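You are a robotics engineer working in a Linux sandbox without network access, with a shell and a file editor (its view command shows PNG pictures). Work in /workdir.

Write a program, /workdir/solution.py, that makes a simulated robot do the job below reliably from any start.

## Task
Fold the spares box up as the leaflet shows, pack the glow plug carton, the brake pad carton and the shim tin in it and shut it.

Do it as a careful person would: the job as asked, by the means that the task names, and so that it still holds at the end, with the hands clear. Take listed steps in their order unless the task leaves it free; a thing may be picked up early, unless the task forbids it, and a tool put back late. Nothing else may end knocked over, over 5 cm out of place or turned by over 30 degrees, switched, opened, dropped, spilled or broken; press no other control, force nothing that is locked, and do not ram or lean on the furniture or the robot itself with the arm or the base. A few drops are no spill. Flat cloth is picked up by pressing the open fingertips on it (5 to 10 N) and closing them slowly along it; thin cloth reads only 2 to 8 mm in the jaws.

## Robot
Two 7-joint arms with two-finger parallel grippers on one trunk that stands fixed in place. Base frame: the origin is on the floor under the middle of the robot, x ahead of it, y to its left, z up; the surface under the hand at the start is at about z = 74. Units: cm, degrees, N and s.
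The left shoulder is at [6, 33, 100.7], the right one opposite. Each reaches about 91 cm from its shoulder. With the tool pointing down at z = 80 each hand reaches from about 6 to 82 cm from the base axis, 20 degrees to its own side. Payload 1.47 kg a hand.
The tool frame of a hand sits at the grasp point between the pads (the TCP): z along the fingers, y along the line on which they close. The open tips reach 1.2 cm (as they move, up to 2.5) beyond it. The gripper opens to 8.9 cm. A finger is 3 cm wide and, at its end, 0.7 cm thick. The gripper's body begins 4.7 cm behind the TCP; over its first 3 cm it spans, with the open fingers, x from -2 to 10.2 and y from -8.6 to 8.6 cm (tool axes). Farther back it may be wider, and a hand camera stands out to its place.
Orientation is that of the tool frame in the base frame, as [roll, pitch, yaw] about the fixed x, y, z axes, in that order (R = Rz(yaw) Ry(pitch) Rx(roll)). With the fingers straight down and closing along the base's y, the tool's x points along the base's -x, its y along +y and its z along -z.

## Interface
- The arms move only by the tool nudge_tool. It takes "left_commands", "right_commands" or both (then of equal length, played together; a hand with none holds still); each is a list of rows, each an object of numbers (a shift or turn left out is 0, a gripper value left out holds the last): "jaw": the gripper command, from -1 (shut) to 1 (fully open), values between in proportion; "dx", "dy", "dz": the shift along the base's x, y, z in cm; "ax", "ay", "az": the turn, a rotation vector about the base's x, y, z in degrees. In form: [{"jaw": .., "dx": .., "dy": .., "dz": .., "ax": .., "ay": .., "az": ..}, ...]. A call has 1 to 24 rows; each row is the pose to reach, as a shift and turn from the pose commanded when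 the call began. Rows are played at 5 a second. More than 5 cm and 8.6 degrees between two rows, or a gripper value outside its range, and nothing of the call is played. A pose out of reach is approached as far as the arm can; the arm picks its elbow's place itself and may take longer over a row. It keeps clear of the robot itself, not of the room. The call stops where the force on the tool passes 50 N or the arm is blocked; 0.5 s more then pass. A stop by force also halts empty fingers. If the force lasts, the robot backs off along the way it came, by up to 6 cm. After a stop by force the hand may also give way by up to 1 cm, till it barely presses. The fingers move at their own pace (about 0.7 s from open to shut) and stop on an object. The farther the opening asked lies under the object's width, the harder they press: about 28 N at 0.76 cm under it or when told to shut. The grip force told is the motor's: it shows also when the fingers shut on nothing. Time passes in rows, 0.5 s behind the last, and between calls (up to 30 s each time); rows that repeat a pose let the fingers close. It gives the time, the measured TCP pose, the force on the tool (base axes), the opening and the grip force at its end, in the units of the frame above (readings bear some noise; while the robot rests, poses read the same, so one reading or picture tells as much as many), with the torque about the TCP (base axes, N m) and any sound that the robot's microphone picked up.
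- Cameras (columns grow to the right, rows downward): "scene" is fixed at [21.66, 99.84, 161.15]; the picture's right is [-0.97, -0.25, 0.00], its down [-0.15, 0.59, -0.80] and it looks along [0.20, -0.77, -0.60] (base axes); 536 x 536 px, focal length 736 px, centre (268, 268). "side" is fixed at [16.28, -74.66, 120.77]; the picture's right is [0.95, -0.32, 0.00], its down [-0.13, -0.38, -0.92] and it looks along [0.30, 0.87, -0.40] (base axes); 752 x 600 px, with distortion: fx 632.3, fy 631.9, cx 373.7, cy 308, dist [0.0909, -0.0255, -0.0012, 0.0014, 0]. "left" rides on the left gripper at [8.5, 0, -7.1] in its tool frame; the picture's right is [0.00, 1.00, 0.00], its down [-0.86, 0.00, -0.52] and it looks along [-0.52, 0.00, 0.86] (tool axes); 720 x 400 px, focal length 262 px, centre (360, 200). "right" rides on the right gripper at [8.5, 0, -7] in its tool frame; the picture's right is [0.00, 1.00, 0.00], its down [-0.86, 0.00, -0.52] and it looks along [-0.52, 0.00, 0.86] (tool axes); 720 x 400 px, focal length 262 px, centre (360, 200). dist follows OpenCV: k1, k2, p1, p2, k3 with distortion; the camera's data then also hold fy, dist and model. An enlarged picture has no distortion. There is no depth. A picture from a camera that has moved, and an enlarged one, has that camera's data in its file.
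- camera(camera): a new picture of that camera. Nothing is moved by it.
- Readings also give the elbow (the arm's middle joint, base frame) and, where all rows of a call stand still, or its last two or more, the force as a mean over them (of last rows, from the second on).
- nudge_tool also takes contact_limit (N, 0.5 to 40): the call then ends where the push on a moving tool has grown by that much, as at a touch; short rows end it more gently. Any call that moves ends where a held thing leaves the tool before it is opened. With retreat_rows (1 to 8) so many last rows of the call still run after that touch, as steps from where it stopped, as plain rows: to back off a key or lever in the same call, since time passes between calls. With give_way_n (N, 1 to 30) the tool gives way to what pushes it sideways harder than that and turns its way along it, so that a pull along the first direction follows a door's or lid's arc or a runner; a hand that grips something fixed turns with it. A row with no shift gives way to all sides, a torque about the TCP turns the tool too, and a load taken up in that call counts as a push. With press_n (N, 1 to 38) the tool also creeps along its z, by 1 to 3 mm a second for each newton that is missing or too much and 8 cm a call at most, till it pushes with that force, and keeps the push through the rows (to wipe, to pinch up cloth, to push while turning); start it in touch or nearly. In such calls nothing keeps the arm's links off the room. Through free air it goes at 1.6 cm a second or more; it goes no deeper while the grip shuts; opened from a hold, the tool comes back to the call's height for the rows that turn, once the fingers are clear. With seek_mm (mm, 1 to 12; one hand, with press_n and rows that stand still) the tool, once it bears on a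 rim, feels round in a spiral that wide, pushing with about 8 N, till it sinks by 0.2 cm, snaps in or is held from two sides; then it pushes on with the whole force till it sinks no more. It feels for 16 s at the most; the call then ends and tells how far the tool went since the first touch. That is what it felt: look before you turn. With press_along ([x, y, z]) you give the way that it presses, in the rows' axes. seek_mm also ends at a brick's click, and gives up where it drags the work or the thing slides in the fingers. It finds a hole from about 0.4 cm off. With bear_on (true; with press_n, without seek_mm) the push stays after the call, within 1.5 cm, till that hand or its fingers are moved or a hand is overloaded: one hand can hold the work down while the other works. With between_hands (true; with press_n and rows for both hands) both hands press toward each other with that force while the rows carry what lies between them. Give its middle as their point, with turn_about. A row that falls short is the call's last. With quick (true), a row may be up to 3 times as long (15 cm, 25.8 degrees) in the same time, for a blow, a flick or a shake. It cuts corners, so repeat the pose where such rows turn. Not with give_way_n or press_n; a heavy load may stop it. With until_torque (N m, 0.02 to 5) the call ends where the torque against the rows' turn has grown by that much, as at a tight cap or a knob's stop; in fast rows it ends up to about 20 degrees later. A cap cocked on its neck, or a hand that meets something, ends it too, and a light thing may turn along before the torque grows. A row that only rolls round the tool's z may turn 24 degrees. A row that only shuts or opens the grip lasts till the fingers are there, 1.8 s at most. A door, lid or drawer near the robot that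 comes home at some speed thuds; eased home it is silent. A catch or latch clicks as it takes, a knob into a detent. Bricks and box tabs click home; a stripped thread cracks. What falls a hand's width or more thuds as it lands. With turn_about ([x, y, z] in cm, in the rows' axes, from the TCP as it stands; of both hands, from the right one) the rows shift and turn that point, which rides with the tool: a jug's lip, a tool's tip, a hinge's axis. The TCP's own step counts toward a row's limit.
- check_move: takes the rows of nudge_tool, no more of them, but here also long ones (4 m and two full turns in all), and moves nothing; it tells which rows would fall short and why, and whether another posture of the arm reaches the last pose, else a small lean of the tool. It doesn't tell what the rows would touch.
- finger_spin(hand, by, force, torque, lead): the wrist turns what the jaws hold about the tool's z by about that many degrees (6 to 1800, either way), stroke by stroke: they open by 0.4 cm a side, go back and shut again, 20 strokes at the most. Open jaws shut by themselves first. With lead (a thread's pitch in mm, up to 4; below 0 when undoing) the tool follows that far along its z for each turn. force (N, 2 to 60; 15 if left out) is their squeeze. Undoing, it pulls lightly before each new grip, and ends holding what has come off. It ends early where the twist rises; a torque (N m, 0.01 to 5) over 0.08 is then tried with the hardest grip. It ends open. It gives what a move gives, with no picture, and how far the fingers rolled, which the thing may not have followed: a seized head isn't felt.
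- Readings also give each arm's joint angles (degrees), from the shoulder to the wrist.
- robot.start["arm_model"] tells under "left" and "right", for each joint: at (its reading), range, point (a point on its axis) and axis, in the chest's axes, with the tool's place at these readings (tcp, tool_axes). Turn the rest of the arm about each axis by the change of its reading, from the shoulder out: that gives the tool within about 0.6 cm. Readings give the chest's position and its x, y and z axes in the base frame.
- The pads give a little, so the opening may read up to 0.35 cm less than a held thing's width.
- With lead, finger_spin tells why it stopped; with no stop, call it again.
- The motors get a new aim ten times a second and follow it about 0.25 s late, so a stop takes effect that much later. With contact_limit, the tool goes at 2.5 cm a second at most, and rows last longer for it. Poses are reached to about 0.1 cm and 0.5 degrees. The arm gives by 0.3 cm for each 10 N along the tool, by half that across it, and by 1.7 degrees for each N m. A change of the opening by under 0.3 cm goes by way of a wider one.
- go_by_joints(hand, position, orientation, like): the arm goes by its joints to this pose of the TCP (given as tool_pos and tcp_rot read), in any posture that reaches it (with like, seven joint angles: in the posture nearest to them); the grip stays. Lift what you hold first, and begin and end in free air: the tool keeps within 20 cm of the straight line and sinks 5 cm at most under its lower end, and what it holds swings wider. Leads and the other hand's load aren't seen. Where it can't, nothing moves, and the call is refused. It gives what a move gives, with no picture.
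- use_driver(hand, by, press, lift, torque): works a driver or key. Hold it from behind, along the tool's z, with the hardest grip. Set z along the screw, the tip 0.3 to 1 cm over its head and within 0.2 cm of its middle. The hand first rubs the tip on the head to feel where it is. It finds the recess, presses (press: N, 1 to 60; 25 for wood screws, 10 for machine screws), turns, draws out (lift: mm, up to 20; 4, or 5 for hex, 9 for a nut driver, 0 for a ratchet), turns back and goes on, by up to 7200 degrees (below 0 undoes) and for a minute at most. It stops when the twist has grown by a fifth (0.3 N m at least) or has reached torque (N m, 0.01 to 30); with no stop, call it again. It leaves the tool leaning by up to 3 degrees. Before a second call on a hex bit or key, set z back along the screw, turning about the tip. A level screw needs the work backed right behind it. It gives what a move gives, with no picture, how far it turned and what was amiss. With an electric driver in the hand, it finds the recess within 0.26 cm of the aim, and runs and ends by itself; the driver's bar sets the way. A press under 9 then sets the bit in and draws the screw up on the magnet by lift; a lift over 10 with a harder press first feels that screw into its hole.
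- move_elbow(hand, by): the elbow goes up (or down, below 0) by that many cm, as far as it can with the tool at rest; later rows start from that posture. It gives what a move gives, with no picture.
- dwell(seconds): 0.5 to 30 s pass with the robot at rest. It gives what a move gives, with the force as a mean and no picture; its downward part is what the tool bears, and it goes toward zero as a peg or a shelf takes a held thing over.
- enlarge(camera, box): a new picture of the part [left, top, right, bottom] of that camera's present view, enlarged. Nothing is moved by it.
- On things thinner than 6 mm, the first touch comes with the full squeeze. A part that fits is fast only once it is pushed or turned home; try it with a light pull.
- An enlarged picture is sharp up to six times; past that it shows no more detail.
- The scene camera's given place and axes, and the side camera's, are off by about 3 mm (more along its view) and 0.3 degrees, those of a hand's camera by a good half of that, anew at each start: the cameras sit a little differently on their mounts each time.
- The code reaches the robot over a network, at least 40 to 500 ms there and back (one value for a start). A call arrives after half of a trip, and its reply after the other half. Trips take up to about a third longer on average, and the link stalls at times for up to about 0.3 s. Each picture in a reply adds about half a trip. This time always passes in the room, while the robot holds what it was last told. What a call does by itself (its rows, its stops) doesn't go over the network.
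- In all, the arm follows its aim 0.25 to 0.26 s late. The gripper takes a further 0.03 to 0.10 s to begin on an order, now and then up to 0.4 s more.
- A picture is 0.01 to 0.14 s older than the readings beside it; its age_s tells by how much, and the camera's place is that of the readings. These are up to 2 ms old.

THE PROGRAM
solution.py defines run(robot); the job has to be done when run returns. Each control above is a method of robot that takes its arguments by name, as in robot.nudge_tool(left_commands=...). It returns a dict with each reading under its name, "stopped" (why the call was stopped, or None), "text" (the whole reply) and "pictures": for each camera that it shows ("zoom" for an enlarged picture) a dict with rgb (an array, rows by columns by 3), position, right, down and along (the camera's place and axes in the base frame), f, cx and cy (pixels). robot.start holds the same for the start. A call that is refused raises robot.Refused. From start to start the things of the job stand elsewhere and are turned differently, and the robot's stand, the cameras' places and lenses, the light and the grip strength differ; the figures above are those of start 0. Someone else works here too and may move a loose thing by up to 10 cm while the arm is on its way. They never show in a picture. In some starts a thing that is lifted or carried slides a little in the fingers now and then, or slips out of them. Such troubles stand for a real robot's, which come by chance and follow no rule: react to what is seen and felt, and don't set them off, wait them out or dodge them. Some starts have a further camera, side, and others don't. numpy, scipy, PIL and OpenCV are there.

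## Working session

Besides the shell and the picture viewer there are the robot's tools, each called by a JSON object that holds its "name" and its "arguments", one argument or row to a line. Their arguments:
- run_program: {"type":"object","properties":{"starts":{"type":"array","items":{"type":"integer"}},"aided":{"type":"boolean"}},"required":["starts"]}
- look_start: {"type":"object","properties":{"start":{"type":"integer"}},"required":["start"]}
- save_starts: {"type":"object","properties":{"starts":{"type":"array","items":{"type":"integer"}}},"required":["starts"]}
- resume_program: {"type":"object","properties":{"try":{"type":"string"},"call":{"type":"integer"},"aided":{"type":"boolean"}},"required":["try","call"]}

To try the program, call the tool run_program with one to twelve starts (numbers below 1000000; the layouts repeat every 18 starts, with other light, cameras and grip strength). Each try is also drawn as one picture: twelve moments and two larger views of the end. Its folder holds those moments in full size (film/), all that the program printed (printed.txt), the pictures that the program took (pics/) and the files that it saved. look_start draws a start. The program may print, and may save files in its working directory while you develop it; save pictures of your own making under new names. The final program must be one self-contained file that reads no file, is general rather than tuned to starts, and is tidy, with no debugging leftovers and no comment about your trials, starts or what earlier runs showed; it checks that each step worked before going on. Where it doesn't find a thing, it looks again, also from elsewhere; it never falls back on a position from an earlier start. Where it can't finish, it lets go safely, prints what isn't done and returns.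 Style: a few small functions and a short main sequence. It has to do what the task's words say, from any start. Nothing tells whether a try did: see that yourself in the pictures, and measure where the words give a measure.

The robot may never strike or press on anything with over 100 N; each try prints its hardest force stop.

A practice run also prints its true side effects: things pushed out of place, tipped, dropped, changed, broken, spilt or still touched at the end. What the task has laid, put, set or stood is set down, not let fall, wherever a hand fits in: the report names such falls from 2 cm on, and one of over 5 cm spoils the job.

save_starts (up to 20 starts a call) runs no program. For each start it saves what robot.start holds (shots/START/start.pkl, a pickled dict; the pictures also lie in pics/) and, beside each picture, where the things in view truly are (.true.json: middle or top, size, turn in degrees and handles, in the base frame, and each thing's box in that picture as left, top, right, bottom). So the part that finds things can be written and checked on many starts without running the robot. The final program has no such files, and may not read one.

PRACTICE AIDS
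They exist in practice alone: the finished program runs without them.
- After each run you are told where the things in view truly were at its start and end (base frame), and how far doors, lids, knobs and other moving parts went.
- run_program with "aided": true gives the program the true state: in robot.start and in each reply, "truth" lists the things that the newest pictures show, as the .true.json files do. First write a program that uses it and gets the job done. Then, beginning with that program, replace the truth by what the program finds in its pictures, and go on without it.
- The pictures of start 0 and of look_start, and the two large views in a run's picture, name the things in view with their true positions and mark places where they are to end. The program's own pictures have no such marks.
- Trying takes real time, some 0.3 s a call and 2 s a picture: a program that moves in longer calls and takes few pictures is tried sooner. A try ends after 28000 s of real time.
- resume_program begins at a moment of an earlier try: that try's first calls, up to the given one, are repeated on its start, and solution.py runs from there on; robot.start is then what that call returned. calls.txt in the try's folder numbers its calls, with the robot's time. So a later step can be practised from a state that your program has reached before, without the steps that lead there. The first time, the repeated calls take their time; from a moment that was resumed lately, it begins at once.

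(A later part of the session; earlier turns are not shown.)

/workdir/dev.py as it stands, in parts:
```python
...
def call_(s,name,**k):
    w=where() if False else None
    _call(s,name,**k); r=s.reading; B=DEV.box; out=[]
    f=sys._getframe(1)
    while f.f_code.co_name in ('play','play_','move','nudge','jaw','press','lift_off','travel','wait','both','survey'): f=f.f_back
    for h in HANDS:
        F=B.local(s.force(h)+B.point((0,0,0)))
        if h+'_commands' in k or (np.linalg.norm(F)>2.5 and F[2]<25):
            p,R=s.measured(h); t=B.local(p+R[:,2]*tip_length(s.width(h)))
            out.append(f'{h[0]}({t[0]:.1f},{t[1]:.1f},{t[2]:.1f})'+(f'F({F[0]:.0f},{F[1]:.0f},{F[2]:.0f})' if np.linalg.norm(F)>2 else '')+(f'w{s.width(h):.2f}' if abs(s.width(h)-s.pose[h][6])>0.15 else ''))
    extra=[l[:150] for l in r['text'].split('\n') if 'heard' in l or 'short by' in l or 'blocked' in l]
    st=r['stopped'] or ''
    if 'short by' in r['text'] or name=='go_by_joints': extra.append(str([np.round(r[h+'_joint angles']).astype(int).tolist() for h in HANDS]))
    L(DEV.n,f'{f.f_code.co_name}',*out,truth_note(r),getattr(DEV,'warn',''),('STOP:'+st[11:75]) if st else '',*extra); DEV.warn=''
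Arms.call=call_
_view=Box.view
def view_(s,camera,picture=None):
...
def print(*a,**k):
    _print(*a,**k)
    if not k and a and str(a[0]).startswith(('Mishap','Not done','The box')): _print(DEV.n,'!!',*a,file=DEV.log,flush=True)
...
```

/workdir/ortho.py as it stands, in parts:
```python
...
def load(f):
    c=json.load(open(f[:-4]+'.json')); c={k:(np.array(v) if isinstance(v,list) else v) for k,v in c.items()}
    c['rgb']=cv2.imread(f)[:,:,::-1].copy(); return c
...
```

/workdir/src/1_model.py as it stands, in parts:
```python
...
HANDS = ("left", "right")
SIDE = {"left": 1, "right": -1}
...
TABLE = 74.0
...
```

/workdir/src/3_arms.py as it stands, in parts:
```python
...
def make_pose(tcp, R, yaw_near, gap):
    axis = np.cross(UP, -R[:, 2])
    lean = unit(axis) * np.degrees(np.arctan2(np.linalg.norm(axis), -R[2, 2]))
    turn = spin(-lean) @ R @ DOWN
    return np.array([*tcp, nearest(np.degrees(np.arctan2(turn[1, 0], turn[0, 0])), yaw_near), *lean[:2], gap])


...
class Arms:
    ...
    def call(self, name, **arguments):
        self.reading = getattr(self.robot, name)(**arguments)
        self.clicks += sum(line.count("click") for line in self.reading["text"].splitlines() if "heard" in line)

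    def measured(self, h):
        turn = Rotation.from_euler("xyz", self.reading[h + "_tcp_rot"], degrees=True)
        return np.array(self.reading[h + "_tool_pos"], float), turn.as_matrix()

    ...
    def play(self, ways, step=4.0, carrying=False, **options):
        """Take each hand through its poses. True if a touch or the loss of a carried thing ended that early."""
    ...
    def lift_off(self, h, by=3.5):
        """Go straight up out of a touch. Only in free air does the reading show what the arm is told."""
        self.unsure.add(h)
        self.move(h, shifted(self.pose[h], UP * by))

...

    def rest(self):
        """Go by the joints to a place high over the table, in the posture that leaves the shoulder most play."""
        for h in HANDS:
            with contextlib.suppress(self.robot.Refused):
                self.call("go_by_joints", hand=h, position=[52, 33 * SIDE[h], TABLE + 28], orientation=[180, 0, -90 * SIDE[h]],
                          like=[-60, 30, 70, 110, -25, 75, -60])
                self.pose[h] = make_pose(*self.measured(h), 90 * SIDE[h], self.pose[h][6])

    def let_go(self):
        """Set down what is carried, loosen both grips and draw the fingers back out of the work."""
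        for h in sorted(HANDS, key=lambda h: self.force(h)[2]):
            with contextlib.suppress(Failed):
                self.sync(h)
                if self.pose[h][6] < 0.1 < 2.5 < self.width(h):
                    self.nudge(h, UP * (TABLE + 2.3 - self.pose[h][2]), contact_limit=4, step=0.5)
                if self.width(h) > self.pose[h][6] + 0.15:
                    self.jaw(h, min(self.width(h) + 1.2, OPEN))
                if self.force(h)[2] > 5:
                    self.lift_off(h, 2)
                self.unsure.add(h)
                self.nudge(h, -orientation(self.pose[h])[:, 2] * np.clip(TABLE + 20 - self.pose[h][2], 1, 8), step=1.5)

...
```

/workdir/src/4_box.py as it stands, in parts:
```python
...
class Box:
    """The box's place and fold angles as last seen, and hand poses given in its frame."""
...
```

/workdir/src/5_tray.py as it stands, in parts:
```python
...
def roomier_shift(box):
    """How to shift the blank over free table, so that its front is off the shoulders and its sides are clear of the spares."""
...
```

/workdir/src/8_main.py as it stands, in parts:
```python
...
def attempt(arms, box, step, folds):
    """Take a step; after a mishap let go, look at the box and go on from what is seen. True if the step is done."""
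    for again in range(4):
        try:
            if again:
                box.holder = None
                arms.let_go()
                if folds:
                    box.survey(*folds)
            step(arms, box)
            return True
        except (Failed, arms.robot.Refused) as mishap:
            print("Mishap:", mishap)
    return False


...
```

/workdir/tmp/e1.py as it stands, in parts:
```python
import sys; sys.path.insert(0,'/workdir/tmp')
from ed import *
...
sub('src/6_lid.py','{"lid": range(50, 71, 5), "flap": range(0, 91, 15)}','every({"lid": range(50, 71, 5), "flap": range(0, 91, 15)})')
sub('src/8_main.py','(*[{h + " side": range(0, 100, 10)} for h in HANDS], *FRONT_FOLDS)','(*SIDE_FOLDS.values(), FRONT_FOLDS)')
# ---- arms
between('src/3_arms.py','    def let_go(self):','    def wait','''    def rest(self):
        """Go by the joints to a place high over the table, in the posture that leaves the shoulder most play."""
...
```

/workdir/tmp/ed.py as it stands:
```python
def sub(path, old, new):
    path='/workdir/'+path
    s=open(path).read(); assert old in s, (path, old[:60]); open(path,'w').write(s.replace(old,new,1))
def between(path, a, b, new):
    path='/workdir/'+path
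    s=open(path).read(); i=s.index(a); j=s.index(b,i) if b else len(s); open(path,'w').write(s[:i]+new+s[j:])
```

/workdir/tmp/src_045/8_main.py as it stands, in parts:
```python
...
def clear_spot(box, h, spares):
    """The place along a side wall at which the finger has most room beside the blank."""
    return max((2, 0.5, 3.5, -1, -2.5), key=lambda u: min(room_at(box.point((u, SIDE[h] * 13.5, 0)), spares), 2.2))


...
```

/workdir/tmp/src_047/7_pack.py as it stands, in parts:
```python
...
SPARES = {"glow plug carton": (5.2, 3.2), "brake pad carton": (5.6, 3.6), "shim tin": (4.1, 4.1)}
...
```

{"name": "run_program", "arguments": {
  "starts": [1,10,11],
  "aided": true
}}

```text
start 1: the program ran to its end; ended at 6 s after 2 calls; force stops 0; side effects: none; picture: runs/048_start1/film.png
truly, at the start (base frame, cm): spares box middle [35.6, 21.8, 74.1], turned -121.0 degrees; glow plug carton middle [38.7, -4.2, 74.9], turned -165.0 degrees; spares box inside top [35.7, 21.7, 74.3], turned -121.0 degrees; brake pad carton middle [53.1, 30.3, 74.9], turned -140.0 degrees; shim tin middle [38.2, -12.8, 74.9], turned 45.0 degrees; spares box right lid wing middle [46.7, 4.7, 74.1], turned to 0.0 degrees (shut 90.0, open 0.0); spares box left side middle [40.7, 30.2, 74.1], turned to 0.0 degrees (shut 90.0, open 0.0); spares box left front ear middle [32.5, 35.2, 74.1], turned to -0.0 degrees (shut 90.0, open 0.0); spares box right back ear middle [38.3, 8.7, 74.1], turned to 0.0 degrees (shut 90.0, open 0.0); spares box lid flap middle [58.1, 8.0, 74.1], turned to 0.0 degrees (shut 90.0, open 0.0); spares box lid middle [51.0, 12.4, 74.1], turned to 0.0 degrees (shut 90.0, open 0.0); spares box left back ear middle [48.6, 25.4, 74.1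], turned to 0.0 degrees (shut 90.0, open 0.0); spares box front wall middle [27.6, 26.7, 74.1], turned to -0.0 degrees (shut 90.0, open 0.0); spares box wall top middle [25.5, 28.0, 74.1], turned to 0.0 degrees (shut 90.0, open 0.0); spares box back wall middle [43.5, 17.0, 74.1], turned to -0.0 degrees (shut 90.0, open 0.0); spares box inner wall middle [23.4, 29.3, 74.1], turned to 0.0 degrees (shut 90.0, open 0.0)
truly, at the end (base frame, cm): spares box middle [35.6, 21.8, 74.1], turned -121.0 degrees; glow plug carton middle [38.7, -4.2, 74.9], turned -165.0 degrees; spares box inside top [35.7, 21.7, 74.3], turned -121.0 degrees; brake pad carton middle [53.1, 30.3, 74.9], turned -140.0 degrees; shim tin middle [38.2, -12.8, 74.9], turned 45.0 degrees; sealed bearing middle [51.5, -32.0, 74.4], turned -90.0 degrees; sealed bearing middle [51.5, -38.0, 74.4], turned -90.0 degrees; sealed bearing middle [57.5, -32.0, 74.4], turned -90.0 degrees; sealed bearing middle [57.5, -38.0, 74.4], turned -90.0 degrees; input shaft middle [66.0, -30.5, 78.3], turned -90.0 degrees; spares box left back ear middle [48.6, 25.4, 74.1], turned to 0.0 degrees (shut 90.0, open 0.0); geared output shaft middle [66.0, -37.5, 77.3], turned -90.0 degrees; spares box left side middle [40.7, 30.2, 74.1], turned to 0.0 degrees (shut 90.0, open 0.0); spares box left lid wing middle [55.9, 19.8, 74.1], turned to 0.0 degrees (shut 90.0, open 0.0); spares box back wall middle [43.5, 17.0, 74.1], turned to -0.0 degrees (shut 90.0, open 0.0); spares box left front ear middle [32.5, 35.2, 74.1], turned to -0.0 degrees (shut 90.0, open 0.0)
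truly, parts that move: spares box right lid wing turns from 90 (shut) to 0 (open) degrees: 0 at the start, 0 to 0 on the way, 0 at the end; spares box left side turns from 90 (shut) to 0 (open) degrees: 0 at the start, 0 to 0 on the way, 0 at the end; spares box left front ear turns from 90 (shut) to 0 (open) degrees: -0 at the start, -0 to -0 on the way, -0 at the end; spares box right back ear turns from 90 (shut) to 0 (open) degrees: 0 at the start, 0 to 0 on the way, 0 at the end; spares box lid flap turns from 90 (shut) to 0 (open) degrees: 0 at the start, 0 to 0 on the way, 0 at the end; spares box lid turns from 90 (shut) to 0 (open) degrees: 0 at the start, 0 to 0 on the way, 0 at the end; spares box left back ear turns from 90 (shut) to 0 (open) degrees: 0 at the start, 0 to 0 on the way, 0 at the end; spares box front wall turns from 90 (shut) to 0 (open) degrees: -0 at the start, -0 to -0 on the way, -0 at the end
left 3.1 [-38.3, -4.1, 37.2, 111.7, 2.4, 71.7, -91.9] [ 52.05  33.01 101.98  90.1    0.1    0.2    0.  ]
right 5.6 [-38.6, -4.6, 37.1, 112.3, 3.3, 71.3, -92.6] [ 51.95 -33.06 101.99 -90.1    0.3   -0.1    0.  ]
END real 5s

start 10: the program ran to its end; ended at 6 s after 2 calls; force stops 0; side effects: none; picture: runs/048_start10/film.png
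truly, at the start (base frame, cm): spares box middle [56.0, -3.8, 74.1], turned -55.0 degrees; glow plug carton middle [38.5, 7.5, 74.9], turned 39.0 degrees; spares box inside top [56.2, -3.7, 74.3], turned -55.0 degrees; brake pad carton middle [57.1, 17.7, 74.9], turned 5.0 degrees; shim tin middle [63.3, -23.8, 74.9], turned -104.0 degrees; spares box inner wall middle [44.4, -12.1, 74.1], turned to 0.0 degrees (shut 90.0, open 0.0); spares box wall top middle [46.4, -10.7, 74.1], turned to -0.0 degrees (shut 90.0, open 0.0); spares box right front ear middle [53.9, -17.4, 74.1], turned to -0.0 degrees (shut 90.0, open 0.0); spares box front wall middle [48.4, -9.3, 74.1], turned to -0.0 degrees (shut 90.0, open 0.0); spares box left side middle [50.3, 4.2, 74.1], turned to 0.0 degrees (shut 90.0, open 0.0); spares box left back ear middle [57.9, 9.5, 74.1], turned to 0.0 degrees (shut 90.0, open 0.0); spares box left front ear middle [42.6, -1.4, 74.1], turned to -0.0 degrees (shut 90.0, open 0.0); spares box right side middle [61.7, -11.8, 74.1], turned to 0.0 degrees (shut 90.0, open 0.0); spares box left lid wing middle [65.9, 14.0, 74.1], turned to 0.0 degrees (shut 90.0, open 0.0); spares box back wall middle [63.6, 1.6, 74.1], turned to -0.0 degrees (shut 90.0, open 0.0)
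truly, at the end (base frame, cm): spares box middle [56.0, -3.8, 74.1], turned -55.0 degrees; glow plug carton middle [38.5, 7.5, 74.9], turned 39.0 degrees; spares box inside top [56.2, -3.7, 74.3], turned -55.0 degrees; brake pad carton middle [57.1, 17.7, 74.9], turned 5.0 degrees; shim tin middle [63.3, -23.8, 74.9], turned -104.0 degrees; spares box right front ear middle [53.9, -17.4, 74.1], turned to -0.0 degrees (shut 90.0, open 0.0); spares box inner wall middle [44.4, -12.1, 74.1], turned to 0.0 degrees (shut 90.0, open 0.0); spares box wall top middle [46.4, -10.7, 74.1], turned to -0.0 degrees (shut 90.0, open 0.0); spares box right side middle [61.7, -11.8, 74.1], turned to 0.0 degrees (shut 90.0, open 0.0); spares box left lid wing middle [65.9, 14.0, 74.1], turned to 0.0 degrees (shut 90.0, open 0.0); spares box front wall middle [48.4, -9.3, 74.1], turned to -0.0 degrees (shut 90.0, open 0.0); spares box left back ear middle [57.9, 9.5, 74.1], turned to 0.0 degrees (shut 90.0, open 0.0); spares box left side middle [50.3, 4.2, 74.1], turned to 0.0 degrees (shut 90.0, open 0.0); box leaflet middle [88.7, 31.3, 87.3], turned -40.0 degrees; spares box right back ear middle [69.3, -6.4, 74.1], turned to 0.0 degrees (shut 90.0, open 0.0); spares box lid middle [70.8, 6.7, 74.1], turned to 0.0 degrees (shut 90.0, open 0.0)
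truly, parts that move: spares box inner wall turns from 90 (shut) to 0 (open) degrees: 0 at the start, 0 to 0 on the way, 0 at the end; spares box wall top turns from 90 (shut) to 0 (open) degrees: -0 at the start, -0 to -0 on the way, -0 at the end; spares box right front ear turns from 90 (shut) to 0 (open) degrees: -0 at the start, -0 to -0 on the way, -0 at the end; spares box front wall turns from 90 (shut) to 0 (open) degrees: -0 at the start, -0 to -0 on the way, -0 at the end; spares box left side turns from 90 (shut) to 0 (open) degrees: 0 at the start, 0 to 0 on the way, 0 at the end; spares box left back ear turns from 90 (shut) to 0 (open) degrees: 0 at the start, 0 to 0 on the way, 0 at the end; spares box left front ear turns from 90 (shut) to 0 (open) degrees: -0 at the start, -0 to -0 on the way, -0 at the end; spares box right side turns from 90 (shut) to 0 (open) degrees: 0 at the start, 0 to 0 on the way, 0 at the end
left 3.0 [-35.7, -4.0, 34.6, 111.7, 2.3, 71.7, -92.2] [ 52.04  32.98 102.03  89.7    0.     0.2    0.  ]
right 6.3 [-36.9, -4.4, 35.6, 112.1, 2.9, 71.4, -92.4] [ 52.   -33.04 102.07 -89.9    0.2   -0.1    0.  ]
END real 6s

start 11: the program ran to its end; ended at 8 s after 2 calls; force stops 0; side effects: none; picture: runs/048_start11/film.png
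truly, at the start (base frame, cm): spares box middle [35.7, 14.0, 74.1], turned -96.0 degrees; glow plug carton middle [31.9, 30.1, 74.9], turned 97.0 degrees; spares box inside top [35.9, 13.9, 74.3], turned -96.0 degrees; brake pad carton middle [56.6, 28.6, 74.9], turned 116.0 degrees; shim tin middle [41.3, -12.0, 74.9], turned -27.0 degrees; spares box right lid wing middle [53.0, 3.2, 74.1], turned to 0.0 degrees (shut 90.0, open 0.0); spares box right back ear middle [43.9, 3.2, 74.1], turned to 0.0 degrees (shut 90.0, open 0.0); spares box lid middle [53.7, 12.0, 74.1], turned to -0.0 degrees (shut 90.0, open 0.0); spares box back wall middle [45.0, 13.0, 74.1], turned to -0.0 degrees (shut 90.0, open 0.0); spares box lid flap middle [62.0, 11.2, 74.1], turned to 0.0 degrees (shut 90.0, open 0.0); spares box right side middle [34.6, 4.2, 74.1], turned to 0.0 degrees (shut 90.0, open 0.0); spares box left lid wing middle [54.9, 20.8, 74.1], turned to 0.0 degrees (shut 90.0, open 0.0); spares box left back ear middle [45.9, 22.7, 74.1], turned to 0.0 degrees (shut 90.0, open 0.0); spares box left side middle [36.7, 23.7, 74.1], turned to 0.0 degrees (shut 90.0, open 0.0); spares box right front ear middle [25.2, 5.2, 74.1], turned to -0.0 degrees (shut 90.0, open 0.0); spares box left front ear middle [27.2, 24.7, 74.1], turned to -0.0 degrees (shut 90.0, open 0.0)
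truly, at the end (base frame, cm): spares box middle [35.7, 14.0, 74.1], turned -96.0 degrees; glow plug carton middle [31.9, 30.1, 74.9], turned 97.0 degrees; spares box inside top [35.9, 13.9, 74.3], turned -96.0 degrees; brake pad carton middle [56.6, 28.6, 74.9], turned 116.0 degrees; shim tin middle [41.3, -12.0, 74.9], turned -27.0 degrees; sealed bearing middle [56.5, -32.0, 74.4], turned -90.0 degrees; sealed bearing middle [56.5, -38.0, 74.4], turned -90.0 degrees; sealed bearing middle [62.5, -32.0, 74.4], turned -90.0 degrees; sealed bearing middle [62.5, -38.0, 74.4], turned -90.0 degrees; spares box left back ear middle [45.9, 22.7, 74.1], turned to 0.0 degrees (shut 90.0, open 0.0); spares box left lid wing middle [54.9, 20.8, 74.1], turned to 0.0 degrees (shut 90.0, open 0.0); input shaft middle [71.0, -30.5, 78.3], turned -90.0 degrees; geared output shaft middle [71.0, -37.5, 77.3], turned -90.0 degrees; spares box left side middle [36.7, 23.7, 74.1], turned to 0.0 degrees (shut 90.0, open 0.0); spares box lid middle [53.7, 12.0, 74.1], turned to -0.0 degrees (shut 90.0, open 0.0); spares box back wall middle [45.0, 13.0, 74.1], turned to -0.0 degrees (shut 90.0, open 0.0)
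truly, parts that move: spares box right lid wing turns from 90 (shut) to 0 (open) degrees: 0 at the start, 0 to 0 on the way, 0 at the end; spares box right back ear turns from 90 (shut) to 0 (open) degrees: 0 at the start, 0 to 0 on the way, 0 at the end; spares box lid turns from 90 (shut) to 0 (open) degrees: -0 at the start, -0 to -0 on the way, -0 at the end; spares box back wall turns from 90 (shut) to 0 (open) degrees: -0 at the start, -0 to -0 on the way, -0 at the end; spares box lid flap turns from 90 (shut) to 0 (open) degrees: 0 at the start, 0 to 0 on the way, 0 at the end; spares box right side turns from 90 (shut) to 0 (open) degrees: 0 at the start, 0 to 0 on the way, 0 at the end; spares box left lid wing turns from 90 (shut) to 0 (open) degrees: 0 at the start, 0 to 0 on the way, 0 at the end; spares box left back ear turns from 90 (shut) to 0 (open) degrees: 0 at the start, 0 to 0 on the way, 0 at the end
left 5.8 [-35.2, -4.2, 34.0, 112.1, 2.6, 71.4, -92.1] [ 52.01  33.01 102.    90.    -0.1    0.     0.  ]
right 7.9 [-39.0, -4.4, 37.7, 112.0, 2.8, 71.5, -92.0] [ 52.01 -33.02 102.01 -90.2   -0.    -0.     0.  ]
END real 8s
```

```bash
cd /workdir; cat > tmp/kin.py <<'E'
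import pickle,numpy as np
from scipy.spatial.transform import Rotation as Ro
from scipy.optimize import least_squares
np.set_printoptions(precision=1,suppress=True,linewidth=200)
st=pickle.load(open('/workdir/shots/0/start.pkl','rb'))
def fk(h,q):
    m=st['arm_model'][h]; R=np.eye(3); t=np.zeros(3); pts=[]
    for a,p,ax,v in zip(m['at'],m['point'],m['axis'],q):
        r=Ro.from_rotvec(np.radians(v-a)*np.array(ax)/np.linalg.norm(ax)).as_matrix(); p=np.array(p)
        pts.append(R@p+t+[0,0,100.7]); t=t+R@(p-r@p); R=R@r
    return R@m['tcp']+t+[0,0,100.7], R@np.array(m['tool_axes']).T, pts
if __name__=='__main__':
  for h,s in (('left',1),('right',-1)):
    for pos in ((55,25*s,102),(58,28*s,102)):
      for j2 in (25,35,45):
        Rt=Ro.from_euler('xyz',[180,0,-90*s],degrees=True).as_matrix()
        def f(q):
            p,R,_=fk(h,q); return np.r_[p-pos,Ro.from_matrix(R@Rt.T).as_rotvec(degrees=True),q[1]-j2]
        q=least_squares(f,[-70,30,80,110,-25,75,-80]).x
        print(h,pos,q,fk(h,q)[2][3])
E
python3 tmp/kin.py
```

```text
left (55, 25, 102) [-65.7  25.   88.3 102.9 -25.6  77.6 -61.7] [ 16.   42.2 127.2]
left (55, 25, 102) [-64.9  35.   93.9 101.9 -35.3  82.4 -54.9] [ 17.8  45.7 124.9]
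left (55, 25, 102) [-62.8  45.   98.9 100.9 -44.3  88.6 -48.9] [ 19.8  48.5 122. ]
left (58, 28, 102) [-57.6  25.   76.5  96.7 -24.8  78.3 -67. ] [ 17.5  41.6 126.7]
left (58, 28, 102) [-60.2  35.   86.1  95.7 -35.2  83.1 -60.1] [ 19.   45.2 124.5]
left (58, 28, 102) [-59.9  45.   93.5  94.6 -44.9  89.2 -54.2] [ 20.8  48.1 121.7]
right (55, -25, 102) [-65.6  25.   88.2 102.8 -25.6  77.6 -61.7] [ 16.  -42.2 127.2]
right (55, -25, 102) [-64.8  35.   93.8 101.9 -35.3  82.5 -54.9] [ 17.8 -45.7 124.9]
right (55, -25, 102) [-62.8  45.   98.9 100.8 -44.3  88.6 -48.9] [ 19.8 -48.5 122. ]
right (58, -28, 102) [-57.5  25.   76.5  96.6 -24.8  78.3 -67. ] [ 17.5 -41.6 126.7]
right (58, -28, 102) [-60.2  35.   86.1  95.7 -35.2  83.1 -60.1] [ 19.  -45.2 124.5]
right (58, -28, 102) [-59.9  45.   93.5  94.6 -44.9  89.2 -54.2] [ 20.8 -48.1 121.6]
```

```bash
cd /workdir; cat > tmp/e2.py <<'E'
import sys; sys.path.insert(0,'/workdir/tmp')
from ed import *
between('src/3_arms.py','    def rest(self):','    def let_go','''    def rest(self):
        """Go by the joints to a place high over the table, in the posture that leaves the shoulder most play."""
        for h in sorted(HANDS, key=lambda h: SIDE[h] * self.pose[h][1]):
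            with contextlib.suppress(Failed):
                if self.pose[h][2] < TABLE + 20:
                    self.lift_off(h, TABLE + 22 - self.pose[h][2])
            with contextlib.suppress(self.robot.Refused):
                self.call("go_by_joints", hand=h, position=[55, 25 * SIDE[h], TABLE + 28], orientation=[180, 0, -90 * SIDE[h]],
                          like=[-65, 35, 94, 102, -35, 82, -55])
                self.pose[h] = make_pose(*self.measured(h), 90 * SIDE[h], self.pose[h][6])

''')
sub('src/8_main.py','''                if folds:
''','''                if folds:
                    arms.rest()
''')
sub('dev.py',"    st=r['stopped'] or ''\n","    st=r['stopped'] or ''\n    for h in HANDS:\n        q=r[h+'_joint angles']\n        if h+'_commands' in k and (abs(q[0])>140 or q[1]<0): extra.append(f'{h[0]}j({q[0]:.0f},{q[1]:.0f})')\n")
E
python3 tmp/e2.py; ./build.sh dev; cat > tmp/shifttest.py <<'E'
import pickle,sys,glob
src=''.join(open(f).read() for f in sorted(glob.glob('/workdir/src/*.py'))); exec(src)
np.set_printoptions(precision=1,suppress=True)
import json,time
for s in range(18):
    T={}
    for f in glob.glob(f'/workdir/shots/{s}/pics/*.true.json'):
        d=json.load(open(f))
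        for t in (d if isinstance(d,list) else d.get('things',d.get('truth',[]))): T[t['name']]=t
    b=T['spares box']; box=Box(None); box.state.update(x=b['centre'][0],y=b['centre'][1],turn=b['yaw']+90)
    box.spares={n:np.array([*T[n]['centre'][:2],T[n]['yaw']]) for n in SPARES}
    class V:
        card=np.zeros((10,10),np.float32)
        def project(s,p): return np.zeros((len(p),2))
    box.views=[V(),V()]; t=time.time()
    print(s,roomier_shift(box),[clear_spot(box,h) for h in HANDS],round(time.time()-t,1), T.get('box leaflet',{}).get('centre'))
E
python3 tmp/shifttest.py
```

```text
0 [0. 0. 0.] [(2, 2.2), (2, 2.2)] 0.3 None
1 [ 9.  -7.5  0. ] [(2, 2.2), (2, 2.2)] 0.3 None
2 [0. 0. 0.] [(2, 2.2), (2, 2.2)] 0.3 None
3 [0. 0. 0.] [(2, 2.2), (2, 2.2)] 0.3 None
4 [0. 0. 0.] [(2, 2.2), (2, 2.2)] 0.3 None
5 [0. 0. 0.] [(0.5, 2.2), (2, 2.2)] 0.3 None
6 [0. 0. 0.] [(2, 2.2), (2, 2.2)] 0.3 None
7 [0. 0. 0.] [(2, 2.2), (2, 2.2)] 0.3 None
8 [0. 0. 0.] [(2, 2.2), (2, 2.2)] 0.3 None
9 [0. 0. 0.] [(2, 2.2), (2, 2.2)] 0.3 None
10 [0. 0. 0.] [(2, 2.2), (2, 2.2)] 0.3 None
11 [ 0. -3.  0.] [(2, 2.2), (2, 2.2)] 0.3 None
12 [0. 0. 0.] [(2, 2.2), (2, 2.2)] 0.3 None
13 [0. 0. 0.] [(2, 2.2), (2, 2.2)] 0.3 None
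14 [0. 0. 0.] [(2, 2.2), (2, 2.2)] 0.3 None
15 [0. 0. 0.] [(2, 2.2), (2, 2.2)] 0.3 None
16 [0. 0. 0.] [(2, 2.2), (2, 2.2)] 0.3 None
17 [0. 0. 0.] [(2, 2.2), (2, 2.2)] 0.3 None
```

{"name": "run_program", "arguments": {
  "starts": [0,1,8,10,11,13],
  "aided": true
}}

```text
start 0: the program ran to its end; ended at 584 s after 295 calls; force stops 0; side effects: none; picture: runs/049_start0/film.png
truly, at the start (base frame, cm): spares box middle [42.0, -3.0, 74.1], turned -86.0 degrees; glow plug carton middle [30.9, 18.3, 74.9], turned -6.0 degrees; spares box inside top [42.2, -3.0, 74.3], turned -86.0 degrees; brake pad carton middle [39.6, 17.0, 74.9], turned -138.0 degrees; shim tin middle [38.9, -19.8, 74.9], turned -121.0 degrees; spares box right side middle [42.7, -12.8, 74.1], turned to 0.0 degrees (shut 90.0, open 0.0); spares box right back ear middle [52.0, -12.1, 74.1], turned to 0.0 degrees (shut 90.0, open 0.0); spares box right front ear middle [33.2, -13.4, 74.1], turned to -0.0 degrees (shut 90.0, open 0.0); spares box back wall middle [51.3, -2.4, 74.1], turned to -0.0 degrees (shut 90.0, open 0.0); spares box front wall middle [32.7, -3.7, 74.1], turned to -0.0 degrees (shut 90.0, open 0.0); spares box wall top middle [30.3, -3.8, 74.1], turned to -0.0 degrees (shut 90.0, open 0.0); spares box right lid wing middle [61.0, -10.5, 74.1], turned to 0.0 degrees (shut 90.0, open 0.0); spares box inner wall middle [27.8, -4.0, 74.1], turned to 0.0 degrees (shut 90.0, open 0.0); spares box lid middle [60.1, -1.8, 74.1], turned to 0.0 degrees (shut 90.0, open 0.0); spares box left side middle [41.4, 6.8, 74.1], turned to 0.0 degrees (shut 90.0, open 0.0); spares box left back ear middle [50.6, 7.4, 74.1], turned to 0.0 degrees (shut 90.0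, open 0.0)
truly, at the end (base frame, cm): spares box middle [36.2, -3.0, 74.1], turned -76.0 degrees; glow plug carton middle [35.5, -7.3, 75.2], turned 14.0 degrees; spares box inside top [36.4, -2.9, 74.3], turned -76.0 degrees; brake pad carton middle [34.2, 0.9, 75.2], turned -167.0 degrees; shim tin middle [39.4, -1.8, 75.2], turned -93.0 degrees; sealed bearing middle [56.5, -42.0, 74.4], turned -90.0 degrees; sealed bearing middle [56.5, -48.0, 74.4], turned -90.0 degrees; spares box right lid wing middle [38.1, -10.0, 77.4], turned to 87.0 degrees (shut 90.0, open 0.0); sealed bearing middle [62.5, -42.0, 74.4], turned -90.0 degrees; spares box right side middle [38.1, -10.5, 76.3], turned to 88.7 degrees (shut 90.0, open 0.0); sealed bearing middle [62.5, -48.0, 74.4], turned -90.0 degrees; spares box right front ear middle [30.8, -9.4, 76.4], turned to 89.5 degrees (shut 90.0, open 0.0); spares box wall top middle [29.6, -4.6, 78.5], turned to 84.4 degrees (shut 90.0, open 0.0); spares box right back ear middle [44.1, -6.5, 76.3], turned to 90.3 degrees (shut 90.0, open 0.0); spares box lid flap middle [30.3, -4.4, 77.8], turned to 92.8 degrees (shut 90.0, open 0.0); spares box left lid wing middle [34.7, 4.1, 77.4], turned to 87.0 degrees (shut 90.0, open 0.0)
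truly, parts that move: spares box right side turns from 90 (shut) to 0 (open) degrees: 0 at the start, 0 to 145.1 on the way, 88.7 at the end; spares box right back ear turns from 90 (shut) to 0 (open) degrees: 0 at the start, -25.6 to 163 on the way, 90.3 at the end; spares box right front ear turns from 90 (shut) to 0 (open) degrees: -0 at the start, -25.6 to 163.8 on the way, 89.5 at the end; spares box back wall turns from 90 (shut) to 0 (open) degrees: -0 at the start, -0.8 to 90.6 on the way, 89.5 at the end; spares box front wall turns from 90 (shut) to 0 (open) degrees: -0 at the start, -0.2 to 90.7 on the way, 89.3 at the end; spares box wall top turns from 90 (shut) to 0 (open) degrees: -0 at the start, -0 to 92 on the way, 84.4 at the end; spares box right lid wing turns from 90 (shut) to 0 (open) degrees: 0 at the start, -0.1 to 97.8 on the way, 87 at the end; spares box inner wall turns from 90 (shut) to 0 (open) degrees: 0 at the start, 0 to 110.1 on the way, 94.6 at the end
Mishap: the box is not where it was
Mishap: a wing or the flap is outside
Mishap: a wing or the flap is outside
Mishap: a wing or the flap is outside
Not done: shut the lid
END real 995s LS=88 LF=90 LB=92 RS=88 RF=91 RB=91 WT=84 IW=94 FW=91 BW=91 LID=86 LW=86 RW=86 FL=93

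start 1: the program ran to its end; ended at 720 s after 306 calls; force stops 0; side effects: spares box is still touched; picture: runs/049_start1/film.png
truly, at the start (base frame, cm): spares box middle [35.6, 21.8, 74.1], turned -121.0 degrees; glow plug carton middle [38.7, -4.2, 74.9], turned -165.0 degrees; spares box inside top [35.7, 21.7, 74.3], turned -121.0 degrees; brake pad carton middle [53.1, 30.3, 74.9], turned -140.0 degrees; shim tin middle [38.2, -12.8, 74.9], turned 45.0 degrees; spares box right lid wing middle [46.7, 4.7, 74.1], turned to 0.0 degrees (shut 90.0, open 0.0); spares box left side middle [40.7, 30.2, 74.1], turned to 0.0 degrees (shut 90.0, open 0.0); spares box left front ear middle [32.5, 35.2, 74.1], turned to -0.0 degrees (shut 90.0, open 0.0); spares box right back ear middle [38.3, 8.7, 74.1], turned to 0.0 degrees (shut 90.0, open 0.0); spares box lid flap middle [58.1, 8.0, 74.1], turned to 0.0 degrees (shut 90.0, open 0.0); spares box lid middle [51.0, 12.4, 74.1], turned to 0.0 degrees (shut 90.0, open 0.0); spares box left back ear middle [48.6, 25.4, 74.1], turned to 0.0 degrees (shut 90.0, open 0.0); spares box front wall middle [27.6, 26.7, 74.1], turned to -0.0 degrees (shut 90.0, open 0.0); spares box wall top middle [25.5, 28.0, 74.1], turned to 0.0 degrees (shut 90.0, open 0.0); spares box back wall middle [43.5, 17.0, 74.1], turned to -0.0 degrees (shut 90.0, open 0.0); spares box inner wall middle [23.4, 29.3, 74.1], turned to 0.0 degrees (shut 90.0, open 0.0)
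truly, at the end (base frame, cm): spares box middle [25.8, 14.6, 74.1], turned -52.0 degrees; glow plug carton middle [22.9, 13.8, 75.2], turned -140.0 degrees; spares box inside top [25.9, 14.7, 74.3], turned -52.0 degrees; brake pad carton middle [21.6, 18.5, 75.2], turned -142.0 degrees; shim tin middle [26.9, 18.5, 75.2], turned 91.0 degrees; spares box lid flap middle [41.1, 26.7, 88.8], turned to -0.0 degrees (shut 90.0, open 0.0); spares box left lid wing middle [31.5, 29.6, 83.0], turned to 48.6 degrees (shut 90.0, open 0.0); spares box lid middle [37.2, 23.7, 82.0], turned to 17.9 degrees (shut 90.0, open 0.0); sealed bearing middle [51.5, -38.0, 74.4], turned -90.0 degrees; sealed bearing middle [51.5, -32.0, 74.4], turned -90.0 degrees; spares box left back ear middle [27.8, 22.9, 76.3], turned to 92.1 degrees (shut 90.0, open 0.0); spares box right lid wing middle [41.7, 16.7, 83.0], turned to 49.6 degrees (shut 90.0, open 0.0); sealed bearing middle [57.5, -38.0, 74.4], turned -90.0 degrees; spares box back wall middle [32.8, 20.1, 75.4], turned to 35.9 degrees (shut 90.0, open 0.0); sealed bearing middle [57.5, -32.0, 74.4], turned -90.0 degrees; spares box left side middle [21.0, 20.7, 76.3], turned to 88.8 degrees (shut 90.0, open 0.0)
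truly, parts that move: spares box right lid wing turns from 90 (shut) to 0 (open) degrees: 0 at the start, 0 to 77.2 on the way, 49.6 at the end; spares box left side turns from 90 (shut) to 0 (open) degrees: 0 at the start, 0 to 145.8 on the way, 88.8 at the end; spares box left front ear turns from 90 (shut) to 0 (open) degrees: -0 at the start, -27.5 to 161.6 on the way, 89.5 at the end; spares box right back ear turns from 90 (shut) to 0 (open) degrees: 0 at the start, -18.7 to 165.3 on the way, 92.9 at the end; spares box lid flap turns from 90 (shut) to 0 (open) degrees: 0 at the start, 0 to 0 on the way, -0 at the end; spares box lid turns from 90 (shut) to 0 (open) degrees: 0 at the start, -0.3 to 38.5 on the way, 17.9 at the end; spares box left back ear turns from 90 (shut) to 0 (open) degrees: 0 at the start, -27.4 to 163.9 on the way, 92.1 at the end; spares box front wall turns from 90 (shut) to 0 (open) degrees: -0 at the start, -0.2 to 90.6 on the way, 89.4 at the end
Mishap: the box is not where it was
Mishap: the box is not where it was
Mishap: the box is not where it was
Mishap: the box is not where it was
Not done: shut the lid
END real 1153s RS=88 RF=90 RB=94 LS=90 LF=90 LB=93 WT=83 IW=96 FW=91 LID=18 RW=50 BW=36 LW=49

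start 8: the program ran to its end; ended at 668 s after 331 calls; force stops 1, the hardest at 50 N; side effects: none; picture: runs/049_start8/film.png
truly, at the start (base frame, cm): spares box middle [43.7, -0.2, 74.1], turned -122.0 degrees; glow plug carton middle [36.6, 19.8, 74.9], turned -143.0 degrees; spares box inside top [43.8, -0.3, 74.3], turned -122.0 degrees; brake pad carton middle [53.0, 16.1, 74.9], turned 157.0 degrees; shim tin middle [32.6, -19.6, 74.9], turned 176.0 degrees; spares box right back ear middle [46.4, -13.4, 74.1], turned to 0.0 degrees (shut 90.0, open 0.0); spares box right side middle [38.5, -8.6, 74.1], turned to 0.0 degrees (shut 90.0, open 0.0); spares box right lid wing middle [54.7, -17.4, 74.1], turned to 0.0 degrees (shut 90.0, open 0.0); spares box back wall middle [51.6, -5.1, 74.1], turned to -0.0 degrees (shut 90.0, open 0.0); spares box left front ear middle [40.7, 13.1, 74.1], turned to -0.0 degrees (shut 90.0, open 0.0); spares box lid middle [59.1, -9.8, 74.1], turned to 0.0 degrees (shut 90.0, open 0.0); spares box right front ear middle [30.4, -3.6, 74.1], turned to -0.0 degrees (shut 90.0, open 0.0); spares box left side middle [48.9, 8.1, 74.1], turned to 0.0 degrees (shut 90.0, open 0.0); spares box wall top middle [33.6, 6.0, 74.1], turned to -0.0 degrees (shut 90.0, open 0.0); spares box inner wall middle [31.6, 7.3, 74.1], turned to 0.0 degrees (shut 90.0, open 0.0); spares box front wall middle [35.8, 4.7, 74.1], turned to -0.0 degrees (shut 90.0, open 0.0)
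truly, at the end (base frame, cm): spares box middle [41.5, -0.6, 74.1], turned -90.0 degrees; glow plug carton middle [39.6, -4.5, 75.2], turned -180.0 degrees; spares box inside top [41.7, -0.6, 74.3], turned -90.0 degrees; brake pad carton middle [40.3, 3.2, 75.2], turned 180.0 degrees; shim tin middle [44.8, -0.3, 75.2], turned -169.0 degrees; sealed bearing middle [51.5, -42.0, 74.4], turned -90.0 degrees; sealed bearing middle [51.5, -48.0, 74.4], turned -90.0 degrees; sealed bearing middle [57.5, -42.0, 74.4], turned -90.0 degrees; sealed bearing middle [57.5, -48.0, 74.4], turned -90.0 degrees; input shaft middle [66.0, -40.5, 78.3], turned -90.0 degrees; geared output shaft middle [66.0, -47.5, 77.3], turned -90.0 degrees; spares box right lid wing middle [41.6, -7.9, 77.5], turned to 87.0 degrees (shut 90.0, open 0.0); spares box right side middle [41.6, -8.3, 76.3], turned to 88.7 degrees (shut 90.0, open 0.0); spares box left lid wing middle [41.6, 6.7, 77.5], turned to 87.0 degrees (shut 90.0, open 0.0); spares box left side middle [41.5, 7.1, 76.3], turned to 88.7 degrees (shut 90.0, open 0.0); spares box right front ear middle [34.7, -5.6, 76.4], turned to 89.5 degrees (shut 90.0, open 0.0)
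truly, parts that move: spares box right back ear turns from 90 (shut) to 0 (open) degrees: 0 at the start, -21.1 to 161.1 on the way, 90 at the end; spares box right side turns from 90 (shut) to 0 (open) degrees: 0 at the start, 0 to 143.5 on the way, 88.7 at the end; spares box right lid wing turns from 90 (shut) to 0 (open) degrees: 0 at the start, 0 to 91.7 on the way, 87 at the end; spares box back wall turns from 90 (shut) to 0 (open) degrees: -0 at the start, -0.8 to 90.6 on the way, 90.4 at the end; spares box left front ear turns from 90 (shut) to 0 (open) degrees: -0 at the start, -23.5 to 162.3 on the way, 89.5 at the end; spares box lid turns from 90 (shut) to 0 (open) degrees: 0 at the start, -0.5 to 84.5 on the way, 84.5 at the end; spares box right front ear turns from 90 (shut) to 0 (open) degrees: -0 at the start, -21.2 to 162.2 on the way, 89.5 at the end; spares box left side turns from 90 (shut) to 0 (open) degrees: 0 at the start, 0 to 144.4 on the way, 88.7 at the end
Mishap: stopped in row 1 (left hand): the force on the tool passed its limit at 50 N (the readings are from after the stop); the commanded pose is now the measured one
Mishap: a wing or the flap is outside
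Mishap: a wing or the flap is outside
Mishap: a wing or the flap is outside
Mishap: a wing or the flap is outside
Not done: shut the lid
END real 1108s RS=88 RF=90 RB=90 LS=88 LF=90 LB=89 WT=84 IW=94 FW=90 BW=91 LID=84 RW=86 LW=86 FL=94

start 10: the program ran to its end; ended at 812 s after 422 calls; force stops 2, the hardest at 60 N; side effects: none; picture: runs/049_start10/film.png
truly, at the start (base frame, cm): spares box middle [56.0, -3.8, 74.1], turned -55.0 degrees; glow plug carton middle [38.5, 7.5, 74.9], turned 39.0 degrees; spares box inside top [56.2, -3.7, 74.3], turned -55.0 degrees; brake pad carton middle [57.1, 17.7, 74.9], turned 5.0 degrees; shim tin middle [63.3, -23.8, 74.9], turned -104.0 degrees; spares box inner wall middle [44.4, -12.1, 74.1], turned to 0.0 degrees (shut 90.0, open 0.0); spares box wall top middle [46.4, -10.7, 74.1], turned to -0.0 degrees (shut 90.0, open 0.0); spares box right front ear middle [53.9, -17.4, 74.1], turned to -0.0 degrees (shut 90.0, open 0.0); spares box front wall middle [48.4, -9.3, 74.1], turned to -0.0 degrees (shut 90.0, open 0.0); spares box left side middle [50.3, 4.2, 74.1], turned to 0.0 degrees (shut 90.0, open 0.0); spares box left back ear middle [57.9, 9.5, 74.1], turned to 0.0 degrees (shut 90.0, open 0.0); spares box left front ear middle [42.6, -1.4, 74.1], turned to -0.0 degrees (shut 90.0, open 0.0); spares box right side middle [61.7, -11.8, 74.1], turned to 0.0 degrees (shut 90.0, open 0.0); spares box left lid wing middle [65.9, 14.0, 74.1], turned to 0.0 degrees (shut 90.0, open 0.0); spares box back wall middle [63.6, 1.6, 74.1], turned to -0.0 degrees (shut 90.0, open 0.0)
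truly, at the end (base frame, cm): spares box middle [56.2, 3.8, 74.1], turned -64.0 degrees; glow plug carton middle [38.5, 7.5, 74.9], turned 39.0 degrees; spares box inside top [56.4, 3.9, 74.3], turned -64.0 degrees; brake pad carton middle [57.1, 17.7, 74.9], turned 5.0 degrees; shim tin middle [63.3, -23.8, 74.9], turned -104.0 degrees; spares box left side middle [52.9, 10.8, 76.3], turned to 89.1 degrees (shut 90.0, open 0.0); spares box left front ear middle [47.9, 5.3, 76.3], turned to 89.5 degrees (shut 90.0, open 0.0)
truly, parts that move: spares box inner wall turns from 90 (shut) to 0 (open) degrees: 0 at the start, -13.1 to 110.6 on the way, 90 at the end; spares box wall top turns from 90 (shut) to 0 (open) degrees: -0 at the start, -0 to 93.9 on the way, 89 at the end; spares box right front ear turns from 90 (shut) to 0 (open) degrees: -0 at the start, -27.9 to 161.9 on the way, 89.5 at the end; spares box front wall turns from 90 (shut) to 0 (open) degrees: -0 at the start, -0.2 to 90.7 on the way, 89.3 at the end; spares box left side turns from 90 (shut) to 0 (open) degrees: 0 at the start, 0 to 145.3 on the way, 89.1 at the end; spares box left back ear turns from 90 (shut) to 0 (open) degrees: 0 at the start, -25.9 to 160.7 on the way, 88.5 at the end; spares box left front ear turns from 90 (shut) to 0 (open) degrees: -0 at the start, -26 to 162.9 on the way, 89.5 at the end; spares box right side turns from 90 (shut) to 0 (open) degrees: 0 at the start, 0 to 146.3 on the way, 89.1 at the end
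Mishap: the front wall is not locked
Mishap: stopped in row 5 (left hand): the force on the tool passed its limit at 60 N (the readings are from after the stop); the commanded pose is now the measured one
Mishap: stopped in row 3 (right hand): the force on the tool passed its limit at 50 N (the readings are from after the stop); the commanded pose is now the measured one
Mishap: the front wall is not locked
Not done: fold the tray, raise the back wall, pack the spares, bring the box round, shut the lid
END real 1378s LS=89 LF=90 LB=89 RS=89 RF=90 RB=95 WT=89 IW=90 FW=89 BW=2 LID=-2

start 11: the program ran to its end; ended at 683 s after 325 calls; force stops 1, the hardest at 50 N; side effects: none; picture: runs/049_start11/film.png
truly, at the start (base frame, cm): spares box middle [35.7, 14.0, 74.1], turned -96.0 degrees; glow plug carton middle [31.9, 30.1, 74.9], turned 97.0 degrees; spares box inside top [35.9, 13.9, 74.3], turned -96.0 degrees; brake pad carton middle [56.6, 28.6, 74.9], turned 116.0 degrees; shim tin middle [41.3, -12.0, 74.9], turned -27.0 degrees; spares box right lid wing middle [53.0, 3.2, 74.1], turned to 0.0 degrees (shut 90.0, open 0.0); spares box right back ear middle [43.9, 3.2, 74.1], turned to 0.0 degrees (shut 90.0, open 0.0); spares box lid middle [53.7, 12.0, 74.1], turned to -0.0 degrees (shut 90.0, open 0.0); spares box back wall middle [45.0, 13.0, 74.1], turned to -0.0 degrees (shut 90.0, open 0.0); spares box lid flap middle [62.0, 11.2, 74.1], turned to 0.0 degrees (shut 90.0, open 0.0); spares box right side middle [34.6, 4.2, 74.1], turned to 0.0 degrees (shut 90.0, open 0.0); spares box left lid wing middle [54.9, 20.8, 74.1], turned to 0.0 degrees (shut 90.0, open 0.0); spares box left back ear middle [45.9, 22.7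, 74.1], turned to 0.0 degrees (shut 90.0, open 0.0); spares box left side middle [36.7, 23.7, 74.1], turned to 0.0 degrees (shut 90.0, open 0.0); spares box right front ear middle [25.2, 5.2, 74.1], turned to -0.0 degrees (shut 90.0, open 0.0); spares box left front ear middle [27.2, 24.7, 74.1], turned to -0.0 degrees (shut 90.0, open 0.0)
truly, at the end (base frame, cm): spares box middle [31.3, 12.9, 74.1], turned -96.0 degrees; glow plug carton middle [29.5, 9.1, 75.2], turned -6.0 degrees; spares box inside top [31.5, 12.9, 74.3], turned -96.0 degrees; brake pad carton middle [30.2, 17.0, 75.2], turned 174.0 degrees; shim tin middle [34.3, 13.1, 75.2], turned -18.0 degrees; spares box left lid wing middle [32.1, 20.1, 77.4], turned to 87.0 degrees (shut 90.0, open 0.0); spares box left side middle [32.1, 20.5, 76.3], turned to 88.7 degrees (shut 90.0, open 0.0); spares box left back ear middle [38.7, 17.4, 76.3], turned to 89.8 degrees (shut 90.0, open 0.0); spares box left front ear middle [25.0, 18.5, 76.4], turned to 89.5 degrees (shut 90.0, open 0.0); sealed bearing middle [56.5, -38.0, 74.4], turned -90.0 degrees; sealed bearing middle [56.5, -32.0, 74.4], turned -90.0 degrees; spares box lid middle [31.8, 12.8, 79.0], turned to 85.0 degrees (shut 90.0, open 0.0); spares box wall top middle [24.5, 13.5, 78.5], turned to 82.4 degrees (shut 90.0, open 0.0); spares box lid flap middle [25.2, 13.5, 77.8], turned to 94.0 degrees (shut 90.0, open 0.0); spares box back wall middle [38.5, 12.2, 76.3], turned to 90.4 degrees (shut 90.0, open 0.0); spares box inner wall middle [24.9, 13.5, 76.4], turned to 96.6 degrees (shut 90.0, open 0.0)
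truly, parts that move: spares box right lid wing turns from 90 (shut) to 0 (open) degrees: 0 at the start, -0.9 to 95.2 on the way, 87 at the end; spares box right back ear turns from 90 (shut) to 0 (open) degrees: 0 at the start, -27.9 to 163.8 on the way, 89.8 at the end; spares box lid turns from 90 (shut) to 0 (open) degrees: -0 at the start, -0.2 to 85 on the way, 85 at the end; spares box back wall turns from 90 (shut) to 0 (open) degrees: -0 at the start, -0.9 to 90.6 on the way, 90.4 at the end; spares box lid flap turns from 90 (shut) to 0 (open) degrees: 0 at the start, 0 to 94.1 on the way, 94 at the end; spares box right side turns from 90 (shut) to 0 (open) degrees: 0 at the start, 0 to 146.2 on the way, 88.7 at the end; spares box left lid wing turns from 90 (shut) to 0 (open) degrees: 0 at the start, 0 to 100.3 on the way, 87 at the end; spares box left back ear turns from 90 (shut) to 0 (open) degrees: 0 at the start, -22.5 to 161.4 on the way, 89.8 at the end
Mishap: the right ears do not stay in
Mishap: stopped in row 1 (left hand): the force on the tool passed its limit at 50 N (the readings are from after the stop); the commanded pose is now the measured one
Mishap: a wing or the flap is outside
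Mishap: a wing or the flap is outside
Mishap: a wing or the flap is outside
Mishap: a wing or the flap is outside
Not done: shut the lid
END real 1060s RS=89 RF=90 RB=90 LS=89 LF=90 LB=90 IW=97 WT=84 FW=91 LID=85 RW=86 BW=91 LW=86 FL=94

start 13: the program ran to its end; ended at 728 s after 381 calls; force stops 0; side effects: none; picture: runs/049_start13/film.png
truly, at the start (base frame, cm): spares box middle [45.2, -3.0, 74.1], turned -60.0 degrees; glow plug carton middle [41.8, 18.2, 74.9], turned -18.0 degrees; spares box inside top [45.3, -2.9, 74.3], turned -60.0 degrees; brake pad carton middle [56.2, 20.7, 74.9], turned 12.0 degrees; shim tin middle [44.5, -24.3, 74.9], turned 170.0 degrees; spares box left back ear middle [48.4, 10.1, 74.1], turned to 0.0 degrees (shut 90.0, open 0.0); spares box left lid wing middle [56.8, 13.8, 74.1], turned to 0.0 degrees (shut 90.0, open 0.0); spares box left side middle [40.3, 5.5, 74.1], turned to 0.0 degrees (shut 90.0, open 0.0); spares box right front ear middle [41.8, -16.3, 74.1], turned to -0.0 degrees (shut 90.0, open 0.0); spares box back wall middle [53.3, 1.6, 74.1], turned to -0.0 degrees (shut 90.0, open 0.0); spares box lid middle [60.9, 6.0, 74.1], turned to 0.0 degrees (shut 90.0, open 0.0); spares box right side middle [50.1, -11.5, 74.1], turned to 0.0 degrees (shut 90.0, open 0.0); spares box front wall middle [37.1, -7.7, 74.1], turned to -0.0 degrees (shut 90.0, open 0.0); spares box wall top middle [34.9, -8.9, 74.1], turned to -0.0 degrees (shut 90.0, open 0.0); spares box inner wall middle [32.8, -10.1, 74.1], turned to 0.0 degrees (shut 90.0, open 0.0); spares box left front ear middle [32.1, 0.7, 74.1], turned to -0.0 degrees (shut 90.0, open 0.0)
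truly, at the end (base frame, cm): spares box middle [41.1, -4.2, 74.1], turned -88.0 degrees; glow plug carton middle [39.4, -8.2, 75.2], turned 1.0 degrees; spares box inside top [41.3, -4.2, 74.3], turned -88.0 degrees; brake pad carton middle [39.3, -0.1, 75.2], turned 2.0 degrees; shim tin middle [44.2, -3.8, 75.2], turned -174.0 degrees; spares box right lid wing middle [41.5, -11.4, 77.3], turned to 87.1 degrees (shut 90.0, open 0.0); sealed bearing middle [61.5, -42.0, 74.4], turned -90.0 degrees; spares box right side middle [41.4, -11.9, 76.3], turned to 88.8 degrees (shut 90.0, open 0.0); sealed bearing middle [61.5, -48.0, 74.4], turned -90.0 degrees; spares box right front ear middle [34.4, -9.4, 76.4], turned to 89.5 degrees (shut 90.0, open 0.0); spares box right back ear middle [48.1, -9.2, 76.3], turned to 89.7 degrees (shut 90.0, open 0.0); spares box wall top middle [34.3, -4.4, 78.5], turned to 85.1 degrees (shut 90.0, open 0.0); sealed bearing middle [67.5, -42.0, 74.4], turned -90.0 degrees; spares box lid middle [41.6, -4.2, 78.9], turned to 86.1 degrees (shut 90.0, open 0.0); spares box lid flap middle [35.0, -4.4, 77.6], turned to 93.2 degrees (shut 90.0, open 0.0); sealed bearing middle [67.5, -48.0, 74.4], turned -90.0 degrees
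truly, parts that move: spares box left back ear turns from 90 (shut) to 0 (open) degrees: 0 at the start, -24.5 to 161.9 on the way, 89.7 at the end; spares box left lid wing turns from 90 (shut) to 0 (open) degrees: 0 at the start, -0.5 to 92.3 on the way, 87.1 at the end; spares box left side turns from 90 (shut) to 0 (open) degrees: 0 at the start, 0 to 144.7 on the way, 88.8 at the end; spares box right front ear turns from 90 (shut) to 0 (open) degrees: -0 at the start, -27.9 to 161.5 on the way, 89.5 at the end; spares box back wall turns from 90 (shut) to 0 (open) degrees: -0 at the start, -0.7 to 90.6 on the way, 90.3 at the end; spares box lid turns from 90 (shut) to 0 (open) degrees: 0 at the start, -0.5 to 86.1 on the way, 86.1 at the end; spares box right side turns from 90 (shut) to 0 (open) degrees: 0 at the start, 0 to 146.3 on the way, 88.8 at the end; spares box front wall turns from 90 (shut) to 0 (open) degrees: -0 at the start, -0.2 to 90.7 on the way, 89.3 at the end
Mishap: the front wall is not locked
Mishap: a wing or the flap is outside
Mishap: a wing or the flap is outside
Mishap: a wing or the flap is outside
Mishap: a wing or the flap is outside
Not done: shut the lid
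END real 1171s LS=88 LF=90 LB=90 RS=88 RF=89 RB=89 WT=85 IW=94 FW=90 BW=91 LID=86 LW=86 RW=86 FL=93
```

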